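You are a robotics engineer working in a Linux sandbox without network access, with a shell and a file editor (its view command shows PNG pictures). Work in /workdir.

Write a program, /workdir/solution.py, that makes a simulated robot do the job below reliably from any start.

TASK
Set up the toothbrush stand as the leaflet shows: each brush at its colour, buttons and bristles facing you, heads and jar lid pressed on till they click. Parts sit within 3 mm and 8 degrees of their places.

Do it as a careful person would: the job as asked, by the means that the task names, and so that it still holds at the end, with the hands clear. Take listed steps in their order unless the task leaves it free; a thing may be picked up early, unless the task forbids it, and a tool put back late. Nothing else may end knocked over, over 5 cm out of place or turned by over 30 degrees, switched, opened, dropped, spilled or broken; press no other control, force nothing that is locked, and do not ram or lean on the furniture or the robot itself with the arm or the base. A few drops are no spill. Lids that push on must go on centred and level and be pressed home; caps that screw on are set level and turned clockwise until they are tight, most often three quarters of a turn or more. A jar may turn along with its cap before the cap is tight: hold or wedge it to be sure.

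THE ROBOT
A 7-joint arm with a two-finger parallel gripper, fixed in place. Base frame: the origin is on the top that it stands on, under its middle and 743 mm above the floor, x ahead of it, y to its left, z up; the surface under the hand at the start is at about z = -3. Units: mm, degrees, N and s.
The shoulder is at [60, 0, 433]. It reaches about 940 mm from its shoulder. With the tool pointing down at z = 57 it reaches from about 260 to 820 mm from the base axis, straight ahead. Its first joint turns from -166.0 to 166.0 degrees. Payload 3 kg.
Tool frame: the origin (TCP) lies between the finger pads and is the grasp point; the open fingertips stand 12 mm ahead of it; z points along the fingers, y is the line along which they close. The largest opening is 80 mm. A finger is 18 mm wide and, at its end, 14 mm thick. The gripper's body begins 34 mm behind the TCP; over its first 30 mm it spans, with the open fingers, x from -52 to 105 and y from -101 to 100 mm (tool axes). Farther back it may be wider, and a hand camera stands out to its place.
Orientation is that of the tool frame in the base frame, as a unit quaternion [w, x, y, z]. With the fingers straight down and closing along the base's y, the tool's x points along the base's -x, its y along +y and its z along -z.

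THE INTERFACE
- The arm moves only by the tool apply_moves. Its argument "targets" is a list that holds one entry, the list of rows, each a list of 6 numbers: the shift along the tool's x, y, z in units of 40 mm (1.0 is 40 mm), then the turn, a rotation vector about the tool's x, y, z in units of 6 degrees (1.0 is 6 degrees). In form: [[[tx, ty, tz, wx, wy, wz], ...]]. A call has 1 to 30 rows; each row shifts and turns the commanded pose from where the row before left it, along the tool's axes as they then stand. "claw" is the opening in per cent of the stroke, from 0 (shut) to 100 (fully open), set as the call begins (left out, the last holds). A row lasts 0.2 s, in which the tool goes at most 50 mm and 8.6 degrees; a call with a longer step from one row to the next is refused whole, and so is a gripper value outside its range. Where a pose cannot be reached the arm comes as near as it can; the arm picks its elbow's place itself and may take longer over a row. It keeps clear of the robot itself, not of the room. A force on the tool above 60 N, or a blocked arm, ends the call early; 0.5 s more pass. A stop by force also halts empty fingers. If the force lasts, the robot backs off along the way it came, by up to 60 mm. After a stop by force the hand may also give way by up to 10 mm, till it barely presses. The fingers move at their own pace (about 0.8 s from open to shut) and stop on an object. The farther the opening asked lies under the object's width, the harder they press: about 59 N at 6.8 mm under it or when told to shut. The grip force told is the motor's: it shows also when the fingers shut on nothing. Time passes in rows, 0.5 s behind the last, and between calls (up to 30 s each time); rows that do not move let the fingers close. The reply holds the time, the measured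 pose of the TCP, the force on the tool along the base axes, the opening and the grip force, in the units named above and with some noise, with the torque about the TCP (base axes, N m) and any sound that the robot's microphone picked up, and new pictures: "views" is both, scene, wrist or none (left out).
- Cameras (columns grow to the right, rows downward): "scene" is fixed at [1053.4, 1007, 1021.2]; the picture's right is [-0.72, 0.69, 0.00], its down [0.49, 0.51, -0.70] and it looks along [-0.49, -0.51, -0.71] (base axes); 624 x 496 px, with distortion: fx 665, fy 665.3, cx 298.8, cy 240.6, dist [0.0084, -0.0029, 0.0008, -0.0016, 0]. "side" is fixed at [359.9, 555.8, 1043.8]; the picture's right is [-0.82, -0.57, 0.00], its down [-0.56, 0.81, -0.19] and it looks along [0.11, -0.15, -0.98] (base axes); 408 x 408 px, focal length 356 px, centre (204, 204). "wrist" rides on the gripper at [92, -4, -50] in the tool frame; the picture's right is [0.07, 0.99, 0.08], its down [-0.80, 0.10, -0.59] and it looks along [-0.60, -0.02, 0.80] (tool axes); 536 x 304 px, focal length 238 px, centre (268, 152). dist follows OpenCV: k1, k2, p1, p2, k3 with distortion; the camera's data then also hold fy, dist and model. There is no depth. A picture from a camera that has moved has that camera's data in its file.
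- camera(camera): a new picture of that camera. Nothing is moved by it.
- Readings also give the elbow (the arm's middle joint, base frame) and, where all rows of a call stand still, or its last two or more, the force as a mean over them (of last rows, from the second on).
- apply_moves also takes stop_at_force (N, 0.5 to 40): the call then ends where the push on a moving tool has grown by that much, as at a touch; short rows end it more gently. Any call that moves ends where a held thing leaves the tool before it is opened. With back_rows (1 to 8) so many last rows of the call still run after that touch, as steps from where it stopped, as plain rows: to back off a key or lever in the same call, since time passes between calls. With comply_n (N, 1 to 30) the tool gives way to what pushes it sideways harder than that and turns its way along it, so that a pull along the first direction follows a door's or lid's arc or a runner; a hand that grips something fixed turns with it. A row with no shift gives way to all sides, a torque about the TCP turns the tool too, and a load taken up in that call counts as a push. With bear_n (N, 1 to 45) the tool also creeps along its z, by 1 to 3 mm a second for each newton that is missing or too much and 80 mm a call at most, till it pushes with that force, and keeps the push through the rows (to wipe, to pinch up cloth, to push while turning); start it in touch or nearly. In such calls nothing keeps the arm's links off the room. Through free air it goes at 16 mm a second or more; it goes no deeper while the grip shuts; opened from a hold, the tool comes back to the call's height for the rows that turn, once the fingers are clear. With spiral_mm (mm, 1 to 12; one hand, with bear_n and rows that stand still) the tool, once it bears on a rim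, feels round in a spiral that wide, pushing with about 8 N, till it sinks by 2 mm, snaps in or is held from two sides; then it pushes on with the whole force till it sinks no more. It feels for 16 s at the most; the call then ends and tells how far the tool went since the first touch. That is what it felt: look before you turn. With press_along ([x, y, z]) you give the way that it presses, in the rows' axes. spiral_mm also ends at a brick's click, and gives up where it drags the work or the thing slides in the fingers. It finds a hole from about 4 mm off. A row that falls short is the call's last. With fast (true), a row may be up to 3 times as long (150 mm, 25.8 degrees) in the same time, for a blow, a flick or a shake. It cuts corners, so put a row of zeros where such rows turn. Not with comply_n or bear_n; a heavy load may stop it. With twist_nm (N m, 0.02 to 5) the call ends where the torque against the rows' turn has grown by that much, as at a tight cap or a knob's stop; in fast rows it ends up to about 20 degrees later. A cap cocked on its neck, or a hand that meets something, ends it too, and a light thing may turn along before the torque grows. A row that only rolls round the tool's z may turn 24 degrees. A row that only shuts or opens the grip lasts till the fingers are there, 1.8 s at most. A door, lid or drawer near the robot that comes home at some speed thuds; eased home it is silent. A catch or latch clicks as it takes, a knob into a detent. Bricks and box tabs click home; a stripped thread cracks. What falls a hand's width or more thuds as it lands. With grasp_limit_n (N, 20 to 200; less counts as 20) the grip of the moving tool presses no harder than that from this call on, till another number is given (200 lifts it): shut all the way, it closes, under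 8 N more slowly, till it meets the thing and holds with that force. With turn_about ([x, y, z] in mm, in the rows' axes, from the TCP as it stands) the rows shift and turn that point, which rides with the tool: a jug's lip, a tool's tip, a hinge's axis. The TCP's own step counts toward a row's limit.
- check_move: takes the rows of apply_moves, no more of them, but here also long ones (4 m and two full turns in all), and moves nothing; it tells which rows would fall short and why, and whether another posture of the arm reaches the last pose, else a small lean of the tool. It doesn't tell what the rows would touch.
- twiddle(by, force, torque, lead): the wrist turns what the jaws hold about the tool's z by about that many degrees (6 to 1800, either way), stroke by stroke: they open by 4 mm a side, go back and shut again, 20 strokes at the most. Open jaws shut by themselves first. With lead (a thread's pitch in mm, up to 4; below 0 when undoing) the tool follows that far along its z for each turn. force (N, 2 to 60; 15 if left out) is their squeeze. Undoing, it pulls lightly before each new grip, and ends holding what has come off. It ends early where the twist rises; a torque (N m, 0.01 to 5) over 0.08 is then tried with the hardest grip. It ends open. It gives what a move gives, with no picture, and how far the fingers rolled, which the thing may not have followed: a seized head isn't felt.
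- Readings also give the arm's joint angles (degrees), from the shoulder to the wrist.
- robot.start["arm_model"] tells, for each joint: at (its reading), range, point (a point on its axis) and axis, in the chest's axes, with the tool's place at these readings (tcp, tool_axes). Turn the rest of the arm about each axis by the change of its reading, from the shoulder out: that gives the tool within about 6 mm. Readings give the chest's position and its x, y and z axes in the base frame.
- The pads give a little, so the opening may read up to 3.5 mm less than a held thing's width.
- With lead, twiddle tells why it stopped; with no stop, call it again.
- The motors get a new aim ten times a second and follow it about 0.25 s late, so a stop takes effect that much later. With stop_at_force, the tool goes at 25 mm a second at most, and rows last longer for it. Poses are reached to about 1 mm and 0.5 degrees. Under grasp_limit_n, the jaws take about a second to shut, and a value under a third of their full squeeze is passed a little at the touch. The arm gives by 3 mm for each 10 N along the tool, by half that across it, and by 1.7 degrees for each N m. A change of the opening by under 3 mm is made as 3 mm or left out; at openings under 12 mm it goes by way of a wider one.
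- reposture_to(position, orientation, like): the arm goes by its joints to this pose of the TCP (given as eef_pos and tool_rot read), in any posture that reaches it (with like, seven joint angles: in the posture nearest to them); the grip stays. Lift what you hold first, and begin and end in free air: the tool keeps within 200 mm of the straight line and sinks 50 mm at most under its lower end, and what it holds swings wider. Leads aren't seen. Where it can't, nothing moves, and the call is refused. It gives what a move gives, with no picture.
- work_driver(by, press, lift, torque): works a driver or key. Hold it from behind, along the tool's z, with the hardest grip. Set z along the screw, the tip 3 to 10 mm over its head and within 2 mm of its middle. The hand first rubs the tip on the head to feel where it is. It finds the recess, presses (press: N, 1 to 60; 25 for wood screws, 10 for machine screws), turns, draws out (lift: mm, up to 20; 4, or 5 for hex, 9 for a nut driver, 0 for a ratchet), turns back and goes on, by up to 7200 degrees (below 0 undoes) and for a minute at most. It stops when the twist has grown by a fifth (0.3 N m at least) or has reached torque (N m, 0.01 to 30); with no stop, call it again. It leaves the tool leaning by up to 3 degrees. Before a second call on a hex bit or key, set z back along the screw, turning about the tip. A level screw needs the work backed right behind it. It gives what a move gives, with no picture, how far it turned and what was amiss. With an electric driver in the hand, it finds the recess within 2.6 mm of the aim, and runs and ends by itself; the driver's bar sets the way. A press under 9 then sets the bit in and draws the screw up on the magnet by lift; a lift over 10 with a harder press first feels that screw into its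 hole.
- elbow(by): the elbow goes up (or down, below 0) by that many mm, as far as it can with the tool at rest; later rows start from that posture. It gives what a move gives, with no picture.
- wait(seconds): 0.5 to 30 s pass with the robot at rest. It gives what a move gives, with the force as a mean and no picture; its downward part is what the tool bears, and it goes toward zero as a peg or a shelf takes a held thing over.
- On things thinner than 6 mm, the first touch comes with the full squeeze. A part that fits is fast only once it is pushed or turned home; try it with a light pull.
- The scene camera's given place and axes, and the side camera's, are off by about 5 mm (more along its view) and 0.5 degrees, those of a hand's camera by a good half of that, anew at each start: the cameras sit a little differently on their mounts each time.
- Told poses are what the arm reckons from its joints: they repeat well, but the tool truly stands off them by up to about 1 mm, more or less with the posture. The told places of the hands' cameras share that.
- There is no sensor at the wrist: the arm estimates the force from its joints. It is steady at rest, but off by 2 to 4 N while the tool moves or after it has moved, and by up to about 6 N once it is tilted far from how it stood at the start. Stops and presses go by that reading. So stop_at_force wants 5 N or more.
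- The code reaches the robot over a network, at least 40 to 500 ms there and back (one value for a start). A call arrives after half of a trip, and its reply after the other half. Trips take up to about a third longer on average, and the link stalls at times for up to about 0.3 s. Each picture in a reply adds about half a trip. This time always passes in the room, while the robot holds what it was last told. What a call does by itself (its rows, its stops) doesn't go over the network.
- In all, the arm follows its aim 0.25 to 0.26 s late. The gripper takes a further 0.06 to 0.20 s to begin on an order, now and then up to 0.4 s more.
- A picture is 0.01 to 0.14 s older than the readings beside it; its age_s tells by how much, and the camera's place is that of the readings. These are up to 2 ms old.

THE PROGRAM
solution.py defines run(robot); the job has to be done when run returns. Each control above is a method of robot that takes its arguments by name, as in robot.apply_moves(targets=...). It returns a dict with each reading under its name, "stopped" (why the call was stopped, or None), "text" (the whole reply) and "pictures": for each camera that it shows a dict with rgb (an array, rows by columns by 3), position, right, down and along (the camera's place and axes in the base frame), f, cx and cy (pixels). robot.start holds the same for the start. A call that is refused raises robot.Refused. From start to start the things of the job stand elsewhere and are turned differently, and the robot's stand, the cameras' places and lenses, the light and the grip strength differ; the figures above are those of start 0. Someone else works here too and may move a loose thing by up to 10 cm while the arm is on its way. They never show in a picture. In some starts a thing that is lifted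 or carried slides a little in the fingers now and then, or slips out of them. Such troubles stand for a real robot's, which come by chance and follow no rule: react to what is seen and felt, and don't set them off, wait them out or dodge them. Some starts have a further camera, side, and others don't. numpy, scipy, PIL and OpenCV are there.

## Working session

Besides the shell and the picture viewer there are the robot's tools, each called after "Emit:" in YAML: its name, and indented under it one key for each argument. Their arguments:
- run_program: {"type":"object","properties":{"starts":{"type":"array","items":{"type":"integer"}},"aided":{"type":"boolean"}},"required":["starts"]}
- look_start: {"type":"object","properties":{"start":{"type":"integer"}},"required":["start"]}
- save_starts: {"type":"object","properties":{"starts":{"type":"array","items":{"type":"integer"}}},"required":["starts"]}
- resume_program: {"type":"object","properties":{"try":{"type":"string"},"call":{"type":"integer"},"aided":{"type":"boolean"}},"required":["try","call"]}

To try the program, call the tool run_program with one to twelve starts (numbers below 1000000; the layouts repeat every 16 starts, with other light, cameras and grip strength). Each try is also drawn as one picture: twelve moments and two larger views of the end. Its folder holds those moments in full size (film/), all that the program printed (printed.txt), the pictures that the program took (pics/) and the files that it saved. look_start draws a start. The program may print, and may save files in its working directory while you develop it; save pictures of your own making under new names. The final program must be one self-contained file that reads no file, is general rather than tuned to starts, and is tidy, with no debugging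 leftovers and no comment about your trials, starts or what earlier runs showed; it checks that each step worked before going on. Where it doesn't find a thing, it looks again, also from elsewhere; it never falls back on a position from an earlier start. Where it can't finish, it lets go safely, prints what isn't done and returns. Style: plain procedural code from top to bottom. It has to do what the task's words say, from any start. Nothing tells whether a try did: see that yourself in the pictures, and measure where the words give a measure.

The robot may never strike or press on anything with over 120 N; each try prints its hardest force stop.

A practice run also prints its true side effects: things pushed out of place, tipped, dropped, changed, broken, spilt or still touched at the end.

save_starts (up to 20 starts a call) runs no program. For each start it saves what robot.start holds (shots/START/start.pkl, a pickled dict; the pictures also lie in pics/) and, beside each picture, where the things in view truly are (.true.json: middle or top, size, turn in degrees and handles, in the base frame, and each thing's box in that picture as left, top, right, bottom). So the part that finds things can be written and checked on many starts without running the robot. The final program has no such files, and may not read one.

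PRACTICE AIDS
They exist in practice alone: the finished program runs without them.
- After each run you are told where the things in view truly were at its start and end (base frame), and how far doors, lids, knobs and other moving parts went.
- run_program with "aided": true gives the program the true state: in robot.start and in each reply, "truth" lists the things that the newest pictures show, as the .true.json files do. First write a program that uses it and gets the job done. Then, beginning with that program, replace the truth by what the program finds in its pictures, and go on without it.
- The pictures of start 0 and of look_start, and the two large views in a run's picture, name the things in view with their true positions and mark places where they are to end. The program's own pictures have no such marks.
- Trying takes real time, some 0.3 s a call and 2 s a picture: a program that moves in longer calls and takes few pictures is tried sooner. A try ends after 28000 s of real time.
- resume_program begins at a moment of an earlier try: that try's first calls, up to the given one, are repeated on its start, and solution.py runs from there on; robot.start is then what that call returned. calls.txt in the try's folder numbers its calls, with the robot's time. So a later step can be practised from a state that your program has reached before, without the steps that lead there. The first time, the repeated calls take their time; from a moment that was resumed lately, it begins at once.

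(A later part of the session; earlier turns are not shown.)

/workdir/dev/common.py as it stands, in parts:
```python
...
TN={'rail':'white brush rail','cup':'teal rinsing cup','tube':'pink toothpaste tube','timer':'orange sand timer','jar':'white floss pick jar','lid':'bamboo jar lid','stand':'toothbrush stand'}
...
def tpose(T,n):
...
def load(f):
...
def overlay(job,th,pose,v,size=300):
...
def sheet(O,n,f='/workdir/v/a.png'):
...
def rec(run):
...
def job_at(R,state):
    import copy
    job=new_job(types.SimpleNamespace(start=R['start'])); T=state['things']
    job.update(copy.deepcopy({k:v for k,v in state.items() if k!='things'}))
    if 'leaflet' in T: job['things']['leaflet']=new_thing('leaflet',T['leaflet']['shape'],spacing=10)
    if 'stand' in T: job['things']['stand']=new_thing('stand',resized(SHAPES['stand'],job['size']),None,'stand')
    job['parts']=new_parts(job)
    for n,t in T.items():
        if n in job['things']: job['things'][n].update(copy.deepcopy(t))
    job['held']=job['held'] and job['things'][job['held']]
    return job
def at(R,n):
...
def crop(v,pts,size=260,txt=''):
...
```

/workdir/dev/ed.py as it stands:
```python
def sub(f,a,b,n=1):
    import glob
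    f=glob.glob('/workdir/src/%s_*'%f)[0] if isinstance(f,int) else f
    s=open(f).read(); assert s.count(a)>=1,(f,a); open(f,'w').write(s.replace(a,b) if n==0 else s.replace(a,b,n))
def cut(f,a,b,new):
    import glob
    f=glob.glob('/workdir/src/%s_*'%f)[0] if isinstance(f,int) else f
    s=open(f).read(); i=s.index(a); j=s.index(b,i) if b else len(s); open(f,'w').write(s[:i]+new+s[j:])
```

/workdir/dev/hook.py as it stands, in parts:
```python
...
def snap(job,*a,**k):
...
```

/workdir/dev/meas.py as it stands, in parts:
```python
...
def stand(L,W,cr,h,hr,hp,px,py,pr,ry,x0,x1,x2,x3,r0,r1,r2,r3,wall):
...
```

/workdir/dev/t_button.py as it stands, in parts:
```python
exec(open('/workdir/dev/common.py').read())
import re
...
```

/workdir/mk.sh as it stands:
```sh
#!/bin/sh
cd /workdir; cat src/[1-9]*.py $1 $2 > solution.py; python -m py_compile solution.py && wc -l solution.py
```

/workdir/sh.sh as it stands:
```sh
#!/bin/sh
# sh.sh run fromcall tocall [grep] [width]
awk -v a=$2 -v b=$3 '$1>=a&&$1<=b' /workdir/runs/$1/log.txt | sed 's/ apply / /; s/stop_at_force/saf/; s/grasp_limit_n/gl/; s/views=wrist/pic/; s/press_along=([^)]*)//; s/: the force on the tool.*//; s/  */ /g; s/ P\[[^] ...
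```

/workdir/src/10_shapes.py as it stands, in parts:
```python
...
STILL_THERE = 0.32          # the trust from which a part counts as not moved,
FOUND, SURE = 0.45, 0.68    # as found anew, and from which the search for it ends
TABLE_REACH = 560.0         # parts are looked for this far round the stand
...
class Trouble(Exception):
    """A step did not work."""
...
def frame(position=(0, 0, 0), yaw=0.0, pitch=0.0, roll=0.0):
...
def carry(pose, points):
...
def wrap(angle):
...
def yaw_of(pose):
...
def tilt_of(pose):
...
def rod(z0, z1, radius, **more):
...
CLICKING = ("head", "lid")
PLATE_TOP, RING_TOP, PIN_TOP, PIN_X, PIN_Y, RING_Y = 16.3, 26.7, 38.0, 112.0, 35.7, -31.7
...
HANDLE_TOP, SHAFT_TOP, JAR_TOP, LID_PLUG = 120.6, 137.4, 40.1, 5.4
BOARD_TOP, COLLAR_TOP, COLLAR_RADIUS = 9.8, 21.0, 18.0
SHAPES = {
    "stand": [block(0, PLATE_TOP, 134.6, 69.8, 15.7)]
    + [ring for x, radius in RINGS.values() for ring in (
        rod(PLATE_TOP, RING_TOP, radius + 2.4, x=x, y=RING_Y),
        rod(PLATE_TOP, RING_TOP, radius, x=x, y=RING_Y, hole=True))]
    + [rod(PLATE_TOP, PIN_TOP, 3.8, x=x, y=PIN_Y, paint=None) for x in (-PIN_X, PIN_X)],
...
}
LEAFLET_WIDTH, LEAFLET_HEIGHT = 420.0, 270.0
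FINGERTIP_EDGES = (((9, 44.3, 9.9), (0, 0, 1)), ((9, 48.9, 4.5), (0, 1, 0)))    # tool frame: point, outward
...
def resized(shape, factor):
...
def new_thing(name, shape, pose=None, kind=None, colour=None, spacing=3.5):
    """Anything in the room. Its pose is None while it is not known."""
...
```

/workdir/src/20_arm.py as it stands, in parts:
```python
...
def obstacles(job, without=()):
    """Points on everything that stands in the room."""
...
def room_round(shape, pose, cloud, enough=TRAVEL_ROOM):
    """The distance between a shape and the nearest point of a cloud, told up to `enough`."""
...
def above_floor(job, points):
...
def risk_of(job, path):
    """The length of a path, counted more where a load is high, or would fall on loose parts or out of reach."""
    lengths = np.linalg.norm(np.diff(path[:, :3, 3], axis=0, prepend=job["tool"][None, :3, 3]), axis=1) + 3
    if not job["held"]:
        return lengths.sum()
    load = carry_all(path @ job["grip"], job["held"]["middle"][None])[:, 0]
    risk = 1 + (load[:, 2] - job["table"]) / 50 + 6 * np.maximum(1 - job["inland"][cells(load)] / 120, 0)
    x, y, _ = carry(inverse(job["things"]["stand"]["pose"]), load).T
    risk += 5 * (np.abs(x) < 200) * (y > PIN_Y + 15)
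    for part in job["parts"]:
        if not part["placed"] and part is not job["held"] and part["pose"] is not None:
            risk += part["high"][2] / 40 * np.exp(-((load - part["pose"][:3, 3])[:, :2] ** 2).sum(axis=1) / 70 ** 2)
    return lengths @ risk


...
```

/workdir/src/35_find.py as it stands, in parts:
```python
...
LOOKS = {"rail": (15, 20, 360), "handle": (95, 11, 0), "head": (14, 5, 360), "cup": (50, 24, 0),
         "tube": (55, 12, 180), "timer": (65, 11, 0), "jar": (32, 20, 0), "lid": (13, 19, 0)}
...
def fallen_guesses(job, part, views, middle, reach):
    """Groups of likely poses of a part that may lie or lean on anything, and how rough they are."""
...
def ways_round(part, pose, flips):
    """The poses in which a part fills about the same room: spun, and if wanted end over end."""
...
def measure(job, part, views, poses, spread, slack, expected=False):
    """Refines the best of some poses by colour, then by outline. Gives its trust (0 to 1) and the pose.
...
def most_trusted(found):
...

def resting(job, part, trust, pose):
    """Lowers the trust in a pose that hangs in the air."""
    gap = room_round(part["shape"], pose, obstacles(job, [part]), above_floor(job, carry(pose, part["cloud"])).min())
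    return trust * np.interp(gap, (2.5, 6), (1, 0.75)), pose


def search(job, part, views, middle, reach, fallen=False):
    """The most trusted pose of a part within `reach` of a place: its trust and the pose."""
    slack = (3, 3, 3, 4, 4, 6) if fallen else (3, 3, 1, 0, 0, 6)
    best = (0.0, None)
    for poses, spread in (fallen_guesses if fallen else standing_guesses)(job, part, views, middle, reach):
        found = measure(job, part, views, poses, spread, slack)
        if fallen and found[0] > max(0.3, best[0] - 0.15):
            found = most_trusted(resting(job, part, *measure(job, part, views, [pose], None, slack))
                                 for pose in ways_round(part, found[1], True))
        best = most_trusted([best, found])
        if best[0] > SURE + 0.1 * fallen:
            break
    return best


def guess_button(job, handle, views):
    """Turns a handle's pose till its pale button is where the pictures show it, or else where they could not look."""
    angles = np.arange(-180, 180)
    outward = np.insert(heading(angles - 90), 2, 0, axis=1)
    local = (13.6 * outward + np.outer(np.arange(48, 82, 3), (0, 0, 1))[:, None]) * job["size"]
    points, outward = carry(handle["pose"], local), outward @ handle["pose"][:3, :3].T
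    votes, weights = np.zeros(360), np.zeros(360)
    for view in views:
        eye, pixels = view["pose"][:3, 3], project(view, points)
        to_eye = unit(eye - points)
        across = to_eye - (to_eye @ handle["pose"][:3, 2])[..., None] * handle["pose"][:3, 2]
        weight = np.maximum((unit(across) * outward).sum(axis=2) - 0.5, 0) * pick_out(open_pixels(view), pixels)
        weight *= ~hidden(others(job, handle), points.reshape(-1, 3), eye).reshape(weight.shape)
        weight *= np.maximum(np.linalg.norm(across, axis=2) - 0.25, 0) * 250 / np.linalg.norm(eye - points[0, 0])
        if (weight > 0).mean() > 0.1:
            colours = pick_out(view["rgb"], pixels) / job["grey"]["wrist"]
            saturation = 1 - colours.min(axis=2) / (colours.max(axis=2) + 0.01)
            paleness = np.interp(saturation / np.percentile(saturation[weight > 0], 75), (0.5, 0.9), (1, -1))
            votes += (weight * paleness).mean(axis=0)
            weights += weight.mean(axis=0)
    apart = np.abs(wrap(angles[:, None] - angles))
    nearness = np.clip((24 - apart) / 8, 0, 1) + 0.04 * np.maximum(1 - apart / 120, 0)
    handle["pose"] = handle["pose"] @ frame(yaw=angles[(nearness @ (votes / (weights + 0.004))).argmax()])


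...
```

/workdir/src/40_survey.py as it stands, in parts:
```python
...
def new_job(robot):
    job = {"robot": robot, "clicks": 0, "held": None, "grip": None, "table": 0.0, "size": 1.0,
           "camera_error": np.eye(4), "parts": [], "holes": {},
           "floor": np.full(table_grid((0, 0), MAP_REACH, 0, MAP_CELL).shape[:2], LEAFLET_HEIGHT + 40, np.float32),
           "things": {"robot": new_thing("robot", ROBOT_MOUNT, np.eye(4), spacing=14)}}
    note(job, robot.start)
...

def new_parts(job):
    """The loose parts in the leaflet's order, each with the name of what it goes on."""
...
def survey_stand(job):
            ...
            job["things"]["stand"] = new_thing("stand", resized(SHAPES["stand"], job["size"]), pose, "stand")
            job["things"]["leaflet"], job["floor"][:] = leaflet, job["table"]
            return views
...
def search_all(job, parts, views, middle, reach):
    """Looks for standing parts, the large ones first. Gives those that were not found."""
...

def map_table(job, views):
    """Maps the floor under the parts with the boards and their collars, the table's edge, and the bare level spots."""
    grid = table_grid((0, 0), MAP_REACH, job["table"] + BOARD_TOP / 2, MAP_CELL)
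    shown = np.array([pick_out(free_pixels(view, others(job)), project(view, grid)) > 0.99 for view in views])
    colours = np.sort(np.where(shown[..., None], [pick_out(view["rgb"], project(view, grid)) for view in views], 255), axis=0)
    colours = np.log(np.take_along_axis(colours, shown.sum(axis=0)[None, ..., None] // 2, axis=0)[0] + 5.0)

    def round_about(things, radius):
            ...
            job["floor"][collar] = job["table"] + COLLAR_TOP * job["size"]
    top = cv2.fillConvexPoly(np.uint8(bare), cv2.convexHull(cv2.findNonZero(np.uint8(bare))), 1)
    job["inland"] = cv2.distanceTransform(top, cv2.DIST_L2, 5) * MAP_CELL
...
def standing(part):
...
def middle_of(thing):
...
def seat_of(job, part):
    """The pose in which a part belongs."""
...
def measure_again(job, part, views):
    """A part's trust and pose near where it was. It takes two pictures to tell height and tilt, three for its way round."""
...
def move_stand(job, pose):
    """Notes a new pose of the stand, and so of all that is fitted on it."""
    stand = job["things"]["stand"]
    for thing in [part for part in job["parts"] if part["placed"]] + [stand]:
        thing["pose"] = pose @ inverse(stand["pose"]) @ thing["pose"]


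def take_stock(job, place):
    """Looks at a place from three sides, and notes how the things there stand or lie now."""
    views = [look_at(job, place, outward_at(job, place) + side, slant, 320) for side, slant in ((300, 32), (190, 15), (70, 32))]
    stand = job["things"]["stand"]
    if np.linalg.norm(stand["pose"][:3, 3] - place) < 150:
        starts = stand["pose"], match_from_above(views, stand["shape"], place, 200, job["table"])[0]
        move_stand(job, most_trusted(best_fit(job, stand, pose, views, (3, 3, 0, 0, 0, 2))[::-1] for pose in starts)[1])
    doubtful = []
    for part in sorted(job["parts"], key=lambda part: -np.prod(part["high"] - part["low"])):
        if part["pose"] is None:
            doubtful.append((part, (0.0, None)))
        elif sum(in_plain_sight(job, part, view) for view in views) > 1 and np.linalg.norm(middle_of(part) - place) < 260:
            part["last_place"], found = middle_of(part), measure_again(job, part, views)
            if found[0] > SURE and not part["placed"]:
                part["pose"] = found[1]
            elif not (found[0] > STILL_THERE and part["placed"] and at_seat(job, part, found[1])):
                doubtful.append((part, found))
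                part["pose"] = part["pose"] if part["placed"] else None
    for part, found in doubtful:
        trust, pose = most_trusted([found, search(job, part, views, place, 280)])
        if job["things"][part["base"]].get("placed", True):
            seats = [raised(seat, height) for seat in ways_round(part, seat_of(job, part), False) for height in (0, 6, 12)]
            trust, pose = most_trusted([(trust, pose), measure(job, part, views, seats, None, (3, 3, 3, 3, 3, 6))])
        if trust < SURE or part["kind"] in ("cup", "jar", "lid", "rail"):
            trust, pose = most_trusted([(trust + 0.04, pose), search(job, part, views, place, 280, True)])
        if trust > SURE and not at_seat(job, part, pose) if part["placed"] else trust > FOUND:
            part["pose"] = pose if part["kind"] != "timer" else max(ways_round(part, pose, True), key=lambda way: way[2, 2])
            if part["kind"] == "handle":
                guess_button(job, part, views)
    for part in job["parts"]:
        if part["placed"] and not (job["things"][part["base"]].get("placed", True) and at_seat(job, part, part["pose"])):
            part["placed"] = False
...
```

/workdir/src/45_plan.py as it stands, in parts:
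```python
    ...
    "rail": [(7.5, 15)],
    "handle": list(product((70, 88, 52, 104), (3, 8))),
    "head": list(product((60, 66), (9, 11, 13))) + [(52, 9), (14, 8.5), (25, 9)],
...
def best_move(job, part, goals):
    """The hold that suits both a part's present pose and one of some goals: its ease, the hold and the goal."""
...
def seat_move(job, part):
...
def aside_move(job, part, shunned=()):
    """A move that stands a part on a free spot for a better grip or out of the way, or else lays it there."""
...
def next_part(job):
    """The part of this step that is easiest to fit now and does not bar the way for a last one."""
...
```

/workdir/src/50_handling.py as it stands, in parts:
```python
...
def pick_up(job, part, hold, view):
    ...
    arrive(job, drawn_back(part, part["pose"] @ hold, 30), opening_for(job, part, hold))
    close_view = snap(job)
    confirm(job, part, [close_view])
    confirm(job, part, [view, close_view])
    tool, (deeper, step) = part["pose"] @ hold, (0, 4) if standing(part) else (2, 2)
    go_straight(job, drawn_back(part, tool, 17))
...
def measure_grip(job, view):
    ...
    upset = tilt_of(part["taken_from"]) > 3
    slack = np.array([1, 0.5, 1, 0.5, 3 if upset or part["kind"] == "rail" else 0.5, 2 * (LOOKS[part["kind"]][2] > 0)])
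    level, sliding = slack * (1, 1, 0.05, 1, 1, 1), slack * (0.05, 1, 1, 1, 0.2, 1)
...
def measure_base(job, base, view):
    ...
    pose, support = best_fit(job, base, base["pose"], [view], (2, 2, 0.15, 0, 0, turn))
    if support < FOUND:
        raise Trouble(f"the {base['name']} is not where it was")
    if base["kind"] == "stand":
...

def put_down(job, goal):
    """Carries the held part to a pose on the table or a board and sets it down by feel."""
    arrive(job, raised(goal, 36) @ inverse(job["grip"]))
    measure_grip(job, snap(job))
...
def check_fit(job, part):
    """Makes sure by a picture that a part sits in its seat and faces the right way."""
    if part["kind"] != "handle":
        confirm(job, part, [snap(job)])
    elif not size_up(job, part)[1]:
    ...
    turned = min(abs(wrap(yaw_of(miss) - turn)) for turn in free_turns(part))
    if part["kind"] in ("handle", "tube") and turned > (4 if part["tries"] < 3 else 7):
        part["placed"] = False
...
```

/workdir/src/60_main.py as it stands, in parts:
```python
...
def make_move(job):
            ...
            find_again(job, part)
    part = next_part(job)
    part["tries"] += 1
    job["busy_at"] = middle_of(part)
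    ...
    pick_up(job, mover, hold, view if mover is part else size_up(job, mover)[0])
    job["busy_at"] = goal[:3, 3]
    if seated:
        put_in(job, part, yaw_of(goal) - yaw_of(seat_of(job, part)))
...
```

View /workdir/v/a.png

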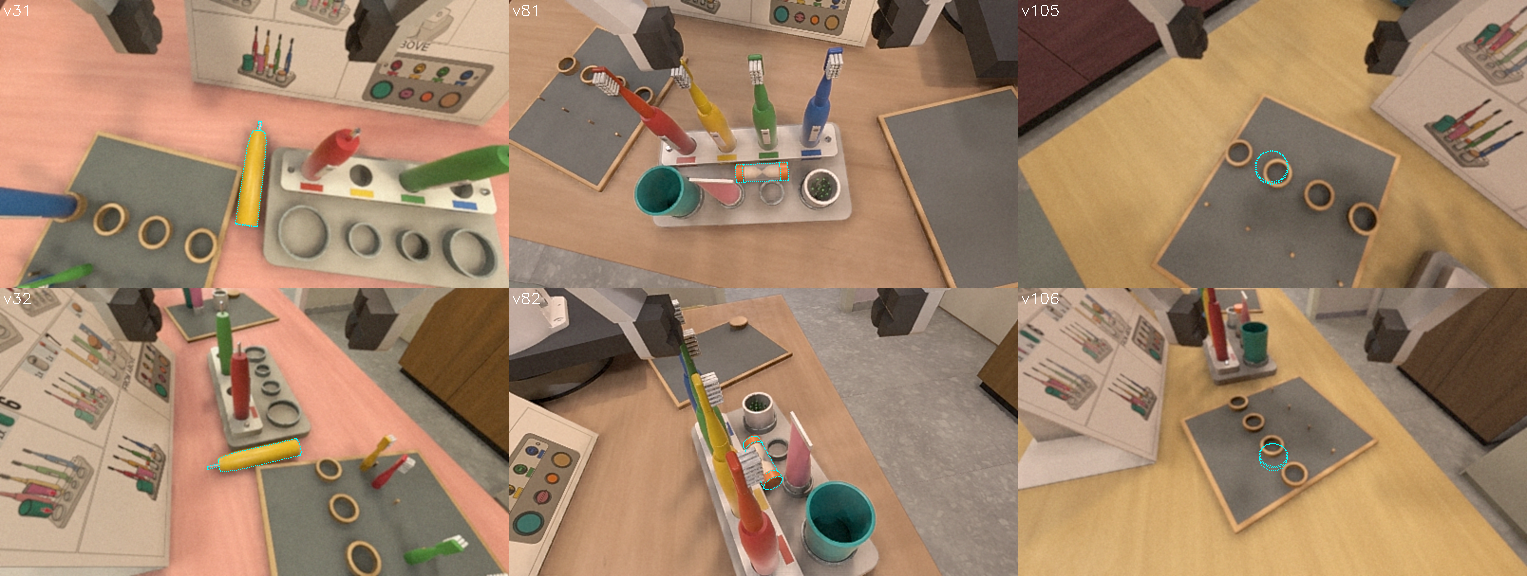

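```bash
cd /workdir && ./sh.sh 017_start41 399 436 "search lid|take_stock \[|find_again" | head -12; grep -B2 "stopped in" runs/017_start41/log.txt | grep -v "stop_at\|left the" | grep "stopped in" | cut -c1-200; ./sh.sh 017_start38 72 79 "pick_up|saf|fit yellow handle|pic"; grep -E "(fit|check_fit|put_in|pick_up) tube" runs/017_start38/log.txt | tail -8 | sed 's/  */ /g' | cut -c1-150; cat > /tmp/a.py <<'E'
exec(open('/workdir/dev/common.py').read())
import re
R=rec('017_start41'); L=open(f'/workdir/runs/017_start41/log.txt').read(); n=int(re.findall(r'=v(\d+)',L[L.index('lid slipped'):])[0]); O=[]
for k in range(n,n+3):
    v,job,T=at(R,k); O.append(crop(v,np.array(T[TN['lid']]['centre'])+np.array(list(product((-40,40),repeat=3))),300,str(k)))
sheet(O,3)
E
python /tmp/a.py
```

```text
 401 take_stock [333.46 352.04 12.8 ]
 407 search lid 3 views (280) -> (0.67 P[214.2 553.3 2.2 y0.0 t0.0]) TRUE[214 553 2 y27 t0]
 407 search lid 3 views (280 True) -> (0.68 P[214.2 553.2 2.3 y0.0 t0.9]) TRUE[214 553 2 y27 t0]
 316   . apply n6 bear_n=38 press_along=(-0.17 0.02 0.99) p[422.5 230.6 190.2] F[ 1.4 -2.7  2.1] gap13.2 g49 stopped in row 3: the force on the tool passed heard: snap
 73 . n1 pic p[793.9 178.5 213.8] F[-1.4 1.6 -0.9] gap79.9 g0 q[ 2 64 21 51 -15 77 -154] =v24
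 73 fit yellow handle (v24) P[744.2 168.5 -3.4 y107.5 t0.0] -> P[743.1 168.0 -3.4 y107.5 t0.0] 0.56 TRUE[735 169 5 y-22 t0]
 75 . n1 pic p[737.1 117.6 214.6] F[0. 2.5 0.8] gap79.9 g0 q[ 2 37 7 100 7 38 -61] =v25
 75 fit yellow handle (v25) P[743.1 168.0 -3.4 y-26.5 t0.0] -> P[738.5 177.8 -3.4 y-26.5 t0.0] 0.83 TRUE[735 169 5 y-22 t0]
 75 pick_up yellow handle T[0.0 0.0 109.0 s-40.0 l0.0] v25 P[738.5 177.8 -3.4 y-21.8 t0.0]
 77 . n1 pic p[738.8 176.9 167.1] F[ 1.1 0.7 -0.9] gap45.9 g0 q[ 6 47 10 89 -11 45 -98] =v26
 77 fit yellow handle (v26) P[738.5 177.8 -3.4 y-21.8 t0.0] -> P[733.0 173.9 -3.4 y-21.8 t0.1] 0.48 TRUE[735 169 5 y-22 t0]
 77 fit yellow handle (v25 v26) P[733.0 173.9 -3.4 y-21.8 t0.1] -> P[735.2 168.9 -3.3 y-21.8 t0.1] 0.67 TRUE[735 169 5 y-22 t0]
 79 . n13 saf=7 p[735.9 169.2 111.7] F[-1.3 2. 0.1] gap45.9 g0 stopped in row 13
 260 fit tube (v64) P[144.0 270.2 6.2 y97.2 t0.4] -> P[143.5 270.3 6.2 y96.3 t0.3] 0.72 TRUE[143 271 5 y96 t0]
 260 pick_up tube T[-0.0 0.0 95.8 s-90.0 l35.0] v64 P[143.5 270.3 6.2 y96.3 t0.3]
 263 fit tube (v65) P[143.5 270.3 6.2 y96.3 t0.3] -> P[145.0 270.5 6.4 y97.6 t0.3] 0.82 TRUE[143 271 5 y96 t0]
 263 fit tube (v64 v65) P[145.0 270.5 6.4 y97.6 t0.3] -> P[144.3 269.9 6.4 y100.4 t0.6] 0.76 TRUE[143 271 5 y96 t0]
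 273 put_in tube 0.00 P[144.4 269.3 36.3 y100.4 t0.7]
 275 fit tube (v66) P[463.9 369.6 46.9 y-175.4 t0.4] -> P[464.0 367.7 46.9 y-174.7 t0.5] 0.74 TRUE[464 370 45 y-180 t1]
 282 check_fit tube P[465.2 369.1 12.2 y-175.4 t0.0]
 283 fit tube (v67) P[465.2 369.1 12.2 y-175.4 t0.0] -> P[465.0 369.7 12.3 y-174.8 t0.0] 0.54 TRUE[465 371 12 y179 t0]
```

View /workdir/v/a.png

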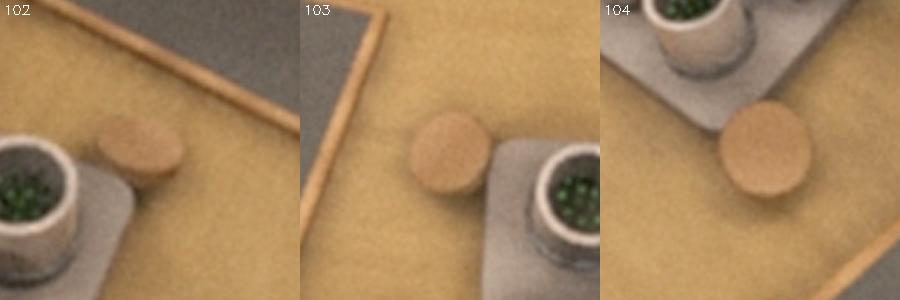

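```bash
cd /workdir && cat > /tmp/a.py <<'E'
exec(open('/workdir/dev/common.py').read())
import re
C=[]
for f in sorted(glob.glob('/workdir/runs/01[4567]*/log.txt')):
    run=f.split('/')[-2]; R=rec(run)
    for a,b in re.findall(r'fit tube \(v(\d+) v(\d+)\)',open(f).read()):
        v,job,T=at(R,int(a)); w=at(R,int(b))[0]
        if T[TN['tube']].get('tilt',0)<3:
            job.pop('robot'); [job.pop(k,0) for k in ('floor','inland')]; C.append((run,job,v,w,tpose(T,'tube')))
pickle.dump(C,open('/tmp/tubes.pkl','wb'))
E
python /tmp/a.py; cat > /tmp/b.py <<'E'
exec(open('/workdir/dev/common.py').read())
C=pickle.load(open('/tmp/tubes.pkl','rb')); E=[]; O=[]
for run,job,v,w,tp in C:
    p=job['things']['tube']; e=[]; p['shape']=resized(SHAPES['tube'],job['size'])
    for V in ([v],[w],[v,w]):
        t,p['pose']=measure_again(job,p,V); e+=[wrap(2*(yaw_of(p['pose'])-yaw_of(tp)))/2,t]
    E.append(e)
    if np.abs(e[::2]).max()>2: print(run,np.round(e,2)); O.append(overlay(job,p,p['pose'],w,300))
E=np.array(E); print(len(E),np.sqrt((E**2).mean(0))); sheet(O[:5],5)
E
python /tmp/b.py
```

```text
017_start38 [0.35 0.67 1.6  0.85 4.35 0.75]
20 [0.46 0.64 0.65 0.69 1.04 0.68]
```

View /workdir/v/a.png

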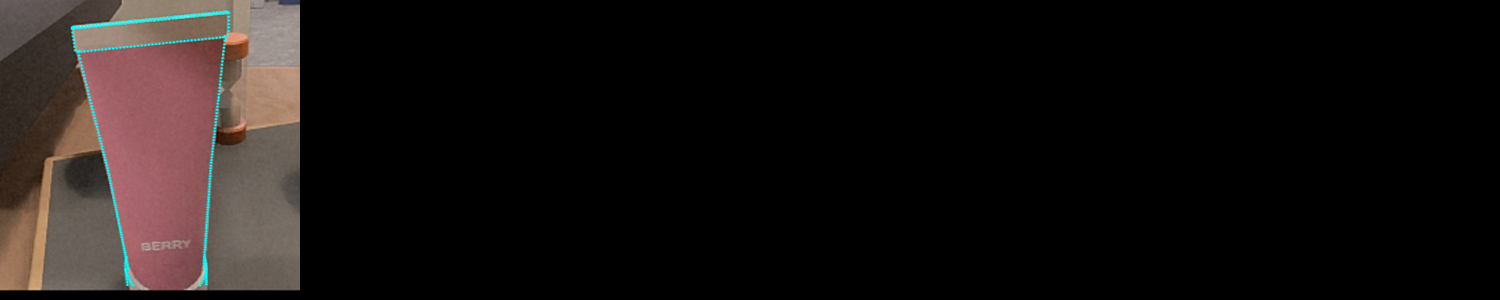

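```bash
cd /workdir && cat > /tmp/e.py <<'E'
exec(open('/workdir/dev/ed.py').read())
# collars
sub(10,'BOARD_TOP, COLLAR_TOP, COLLAR_RADIUS = 9.8, 21.0, 18.0','BOARD_TOP = 9.8')
sub(10,'LEAFLET_WIDTH,','COLLAR = [rod(0, 11, 18), rod(0, 11, 14, hole=True)]    # on the board, round each handle\nLEAFLET_WIDTH,')
cut(40,'    for part in job["parts"]:\n        if part["kind"] == "handle" and part["pose"] is not None:\n            collar','    top = cv2.fill','')
sub(40,'''    for part in job["parts"]:
        if part["kind"] == "handle" and part["pose"] is not None:
            guess_button(job, part, views)
    map_table(job, views)
''','''    map_table(job, views)
    for part in job["parts"]:
        if part["kind"] == "handle" and part["pose"] is not None:
            guess_button(job, part, views)
            name = part["colour"] + " collar"
            job["things"][name] = new_thing(name, resized(COLLAR, job["size"]), part["pose"])
''')
sub(40,'job["things"]["leaflet"], job["floor"][:] = leaflet, job["table"]','job["things"]["leaflet"], job["floor"][:] = leaflet, job["table"] + BOARD_TOP')
cut(35,'def resting','def guess_button','''def resting(job, part, trust, pose):
    """Lowers the trust in a pose that hangs in the air or is sunk into a board."""
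    heights = above_floor(job, carry(pose, part["cloud"]))
    gap = room_round(part["shape"], pose, obstacles(job, [part]), heights.min())
    lowest = heights[np.argsort(carry(pose, part["cloud"])[:, 2])[:30]]
    return trust * np.interp(gap, (2.5, 6), (1, 0.75)) * np.interp(np.median(lowest), (-6, -3), (0.8, 1)), pose


def search(job, part, views, middle, reach, fallen=False):
    """The most trusted pose of a part within `reach` of a place: its trust and the pose."""
    slack = (3, 3, 3, 4, 4, 6) if fallen else (3, 3, 1, 0, 0, 6)
    best = (0.0, None)
    for poses, spread in (fallen_guesses if fallen else standing_guesses)(job, part, views, middle, reach):
        found = [measure(job, part, views, poses, spread, slack)]
        if fallen and found[0][0] > max(0.3, best[0] - 0.15):
            found = [measure(job, part, views, [pose], None, slack) for pose in ways_round(part, found[0][1], True)]
        best = most_trusted([best] + [resting(job, part, *entry) for entry in found])
        if best[0] > SURE + 0.1 * fallen:
            break
    return best


''')
sub(45,'(70, 88, 52, 104), (3, 8)','(70, 88, 52, 104, 32, 12), (3, 8)')
cut(45,'    stand = job["things"]["stand"]\n    in_the_way',None,'''    stand = job["things"]["stand"]
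    in_the_way = [part for part in left if not standing(part) and part["tries"] < 4
                  and room_round(stand["shape"], stand["pose"], middle_of(part)[None], 100) < 100]
    return max(in_the_way or left, key=merit) if len(left) > 1 else left[0]


def blockers(job, part):
    """The fewest neighbours that have to go before a part can be held where it is; fitted ones only as a last resort."""
    fixed = [name for other in job["parts"] if other["placed"]
             for name in (other["base"], other["name"] * (other["kind"] in CLICKING))] + [part["name"]]
    near = sorted((np.hypot(*(middle_of(other) - middle_of(part))[:2]), other["name"])
                  for other in job["parts"] if other["name"] not in fixed)
    near = [name for distance, name in near[:5] if distance < 170]
    groups = [group for count in range(4) for group in combinations(near, count)]
    for group in sorted(groups, key=lambda group: sum(job["things"][name]["placed"] for name in group)):
        rest = {name: thing for name, thing in job["things"].items() if name not in group}
        if best_move(dict(job, things=rest), part, [part["pose"]])[0] > 0.01:
            return [job["things"][name] for name in group]
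    return []


def plan(job, part):
    """The next move towards fitting a part: what is moved, the hold, the goal, and whether that is the seat."""
    ease, hold, goal = seat_move(job, part)
    if ease:
        return part, hold, goal, True
    for hemmed_in in (part, dict(part, pose=seat_of(job, part), tried=[])):
        for mover in blockers(job, hemmed_in):
            ease, hold, goal = aside_move(job, mover, [middle_of(hemmed_in)])
            if ease:
                return mover, hold, goal, False
    ease, hold, goal = aside_move(job, part)
    if not ease:
        raise Trouble(f"there is no room to grip the {part['name']}")
    return part, hold, goal, False
''')
sub(60,'''    part = next_part(job)
''','''    part, job["waiting"] = job["waiting"] or next_part(job), None
''')
sub(60,'''    job["busy_at"] = goal[:3, 3]
''','''    job["busy_at"], mover["placed"] = goal[:3, 3], False
''')
sub(60,'''    else:
        put_down(job, goal)
''','''    else:
        job["waiting"] = None if mover is part else part
        put_down(job, goal)
''')
sub(40,'"held": None,','"held": None, "waiting": None,')
sub(20,'risk += 5 * (np.abs(x) < 200) * (y > PIN_Y + 15)','risk += (np.abs(x) < 180) * np.interp(y, (-90, -30, PIN_Y, PIN_Y + 20), (0, 3, 4, 7))')
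# tube yaw
sub(50,'''    close_view = snap(job)
''','''    close_view, before = snap(job), part["pose"]
''')
sub(50,'''    tool, (deeper, step) =''','''    if part["kind"] == "tube" and standing(part):    # its turn showed best from above
        part["pose"] = part["pose"] @ frame(yaw=yaw_of(before) - yaw_of(part["pose"]))
    tool, (deeper, step) =''')
sub(50,'2 * (LOOKS[part["kind"]][2] > 0)])','2 * (part["kind"] in ("rail", "head"))])')
sub(50,'''    if part["kind"] != "handle":
        confirm''','''    turns_freely = part["kind"] in ("handle", "tube")
    if not turns_freely:
        confirm''')
sub(50,'if part["kind"] in ("handle", "tube") and turned >','if turns_freely and turned >')
sub(50,'''    if support < FOUND:
        raise Trouble(f"the {base''','''    if support < STILL_THERE + 0.05:
        raise Trouble(f"the {base''')
sub('/workdir/dev/common.py',"    job['parts']=new_parts(job)\n","    job['parts']=new_parts(job)\n    for n in T:\n        if 'collar' in n: job['things'][n]=new_thing(n,resized(COLLAR,job['size']))\n")
E
python /tmp/e.py; ./mk.sh dev/hook.py dev/drops.py; cat > /tmp/a.py <<'E'
exec(open('/workdir/dev/common.py').read())
for run,name,call in (('017_start35','yellow handle',118),('017_start38','timer',345),('015_start11','blue head',None)):
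    R=rec(run); st=[s for s in R['states'] if s[0]=='plan' and s[1]==name and (call is None or s[2]==call)][-1]; job=job_at(R,st[3]); p=job['things'][name]
    for i in range(4):
        t=time.time()
        try: m,h,g,s=plan(job,p)
        except Trouble as e: print(e,round(time.time()-t)); break
        print(run,m['name'],h[:3,3],g[:3,3],round(tilt_of(g)),s,round(time.time()-t)); m['pose']=g; m['placed']=False
        if m is p: break
E
python /tmp/a.py; cat > /tmp/b.py <<'E'
exec(open('/workdir/dev/common.py').read())
R=rec('017_start41'); V=[at(R,n)[0] for n in (102,103,104)]; _,job,T=at(R,104); p=job['things']['lid']; c=np.array(T[TN['lid']]['centre']); print(c,job['table'])
for reach in (280,60):
  for poses,sp in fallen_guesses(job,p,V,c,reach):
    r=measure(job,p,V,poses,sp,(3,3,3,4,4,6)); print(poses[0][:3,3],round(r[0],2),r[1][:3,3],round(tilt_of(r[1])))
R=rec('017_start38'); 
V=[dict(x[0]) for x in R['views'][:14] if x[0]['on_hand']]; _,job,T=at(R,14); job['floor']=job['floor']*0+job['table']+BOARD_TOP
print(search_all(job,job['parts'],V,job['things']['stand']['pose'][:3,3],TABLE_REACH),job['things']['yellow handle']['pose'][:3,3])
E
python /tmp/b.py; grep "search yellow handle" runs/017_start38/log.txt | head -4 | cut -c1-170
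```

```text
1972 solution.py
there is no room to grip the yellow handle 10
there is no room to grip the timer 12
there is no room to grip the blue head 14
[355. 374.   5.] -8.139113615179939
[737.5   81.5    1.86] 0.57 [737.17  80.62   2.21] 1
[752.5   69.    -8.14] 0.6 [753.27  68.57  -6.73] 0
[745.    76.5   -3.14] 0.64 [745.89  76.53  -2.05] 1
[727.5   91.5    7.86] 0.58 [729.03  92.91   8.19] 1
[715.   101.5   13.86] 0.57 [713.97  99.47  15.19] 2
[697.5  119.    19.86] 0.38 [696.48 118.03  19.52] 1
[352.5  379.     1.86] 0.48 [356.12 373.8   -1.45] 10
[350.   379.    -8.14] 0.49 [356.23 373.44  -2.68] 11
[352.5  379.    -3.14] 0.51 [356.44 373.45  -2.17] 11
[352.5  379.     7.86] 0.4 [352.74 375.52   1.56] 2
[350.   384.    13.86] 0.37 [351.87 378.27   6.22] 7
[347.5  386.5   19.86] 0.38 [351.56 378.37   6.56] 8
[] [735.26 168.81   5.08]
  11   search yellow handle 6 views (560.00) -> (0.49 P[732.3 170.4 6.7 y20.7 t0.0]) TRUE[735 169 5 y-22 t0]
  11   search yellow handle 6 views (560.00) -> (0.63 P[729.5 168.7 5.8 y13.9 t0.0]) TRUE[735 169 5 y-22 t0]
  29   search yellow handle 13 views (560.00) -> (0.62 P[735.3 168.8 5.2 y-7.4 t0.0]) TRUE[735 169 5 y-22 t0]
  29   search yellow handle 13 views (560.00) -> (0.64 P[735.1 168.9 -3.4 y19.5 t0.0]) TRUE[735 169 5 y-22 t0]
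```

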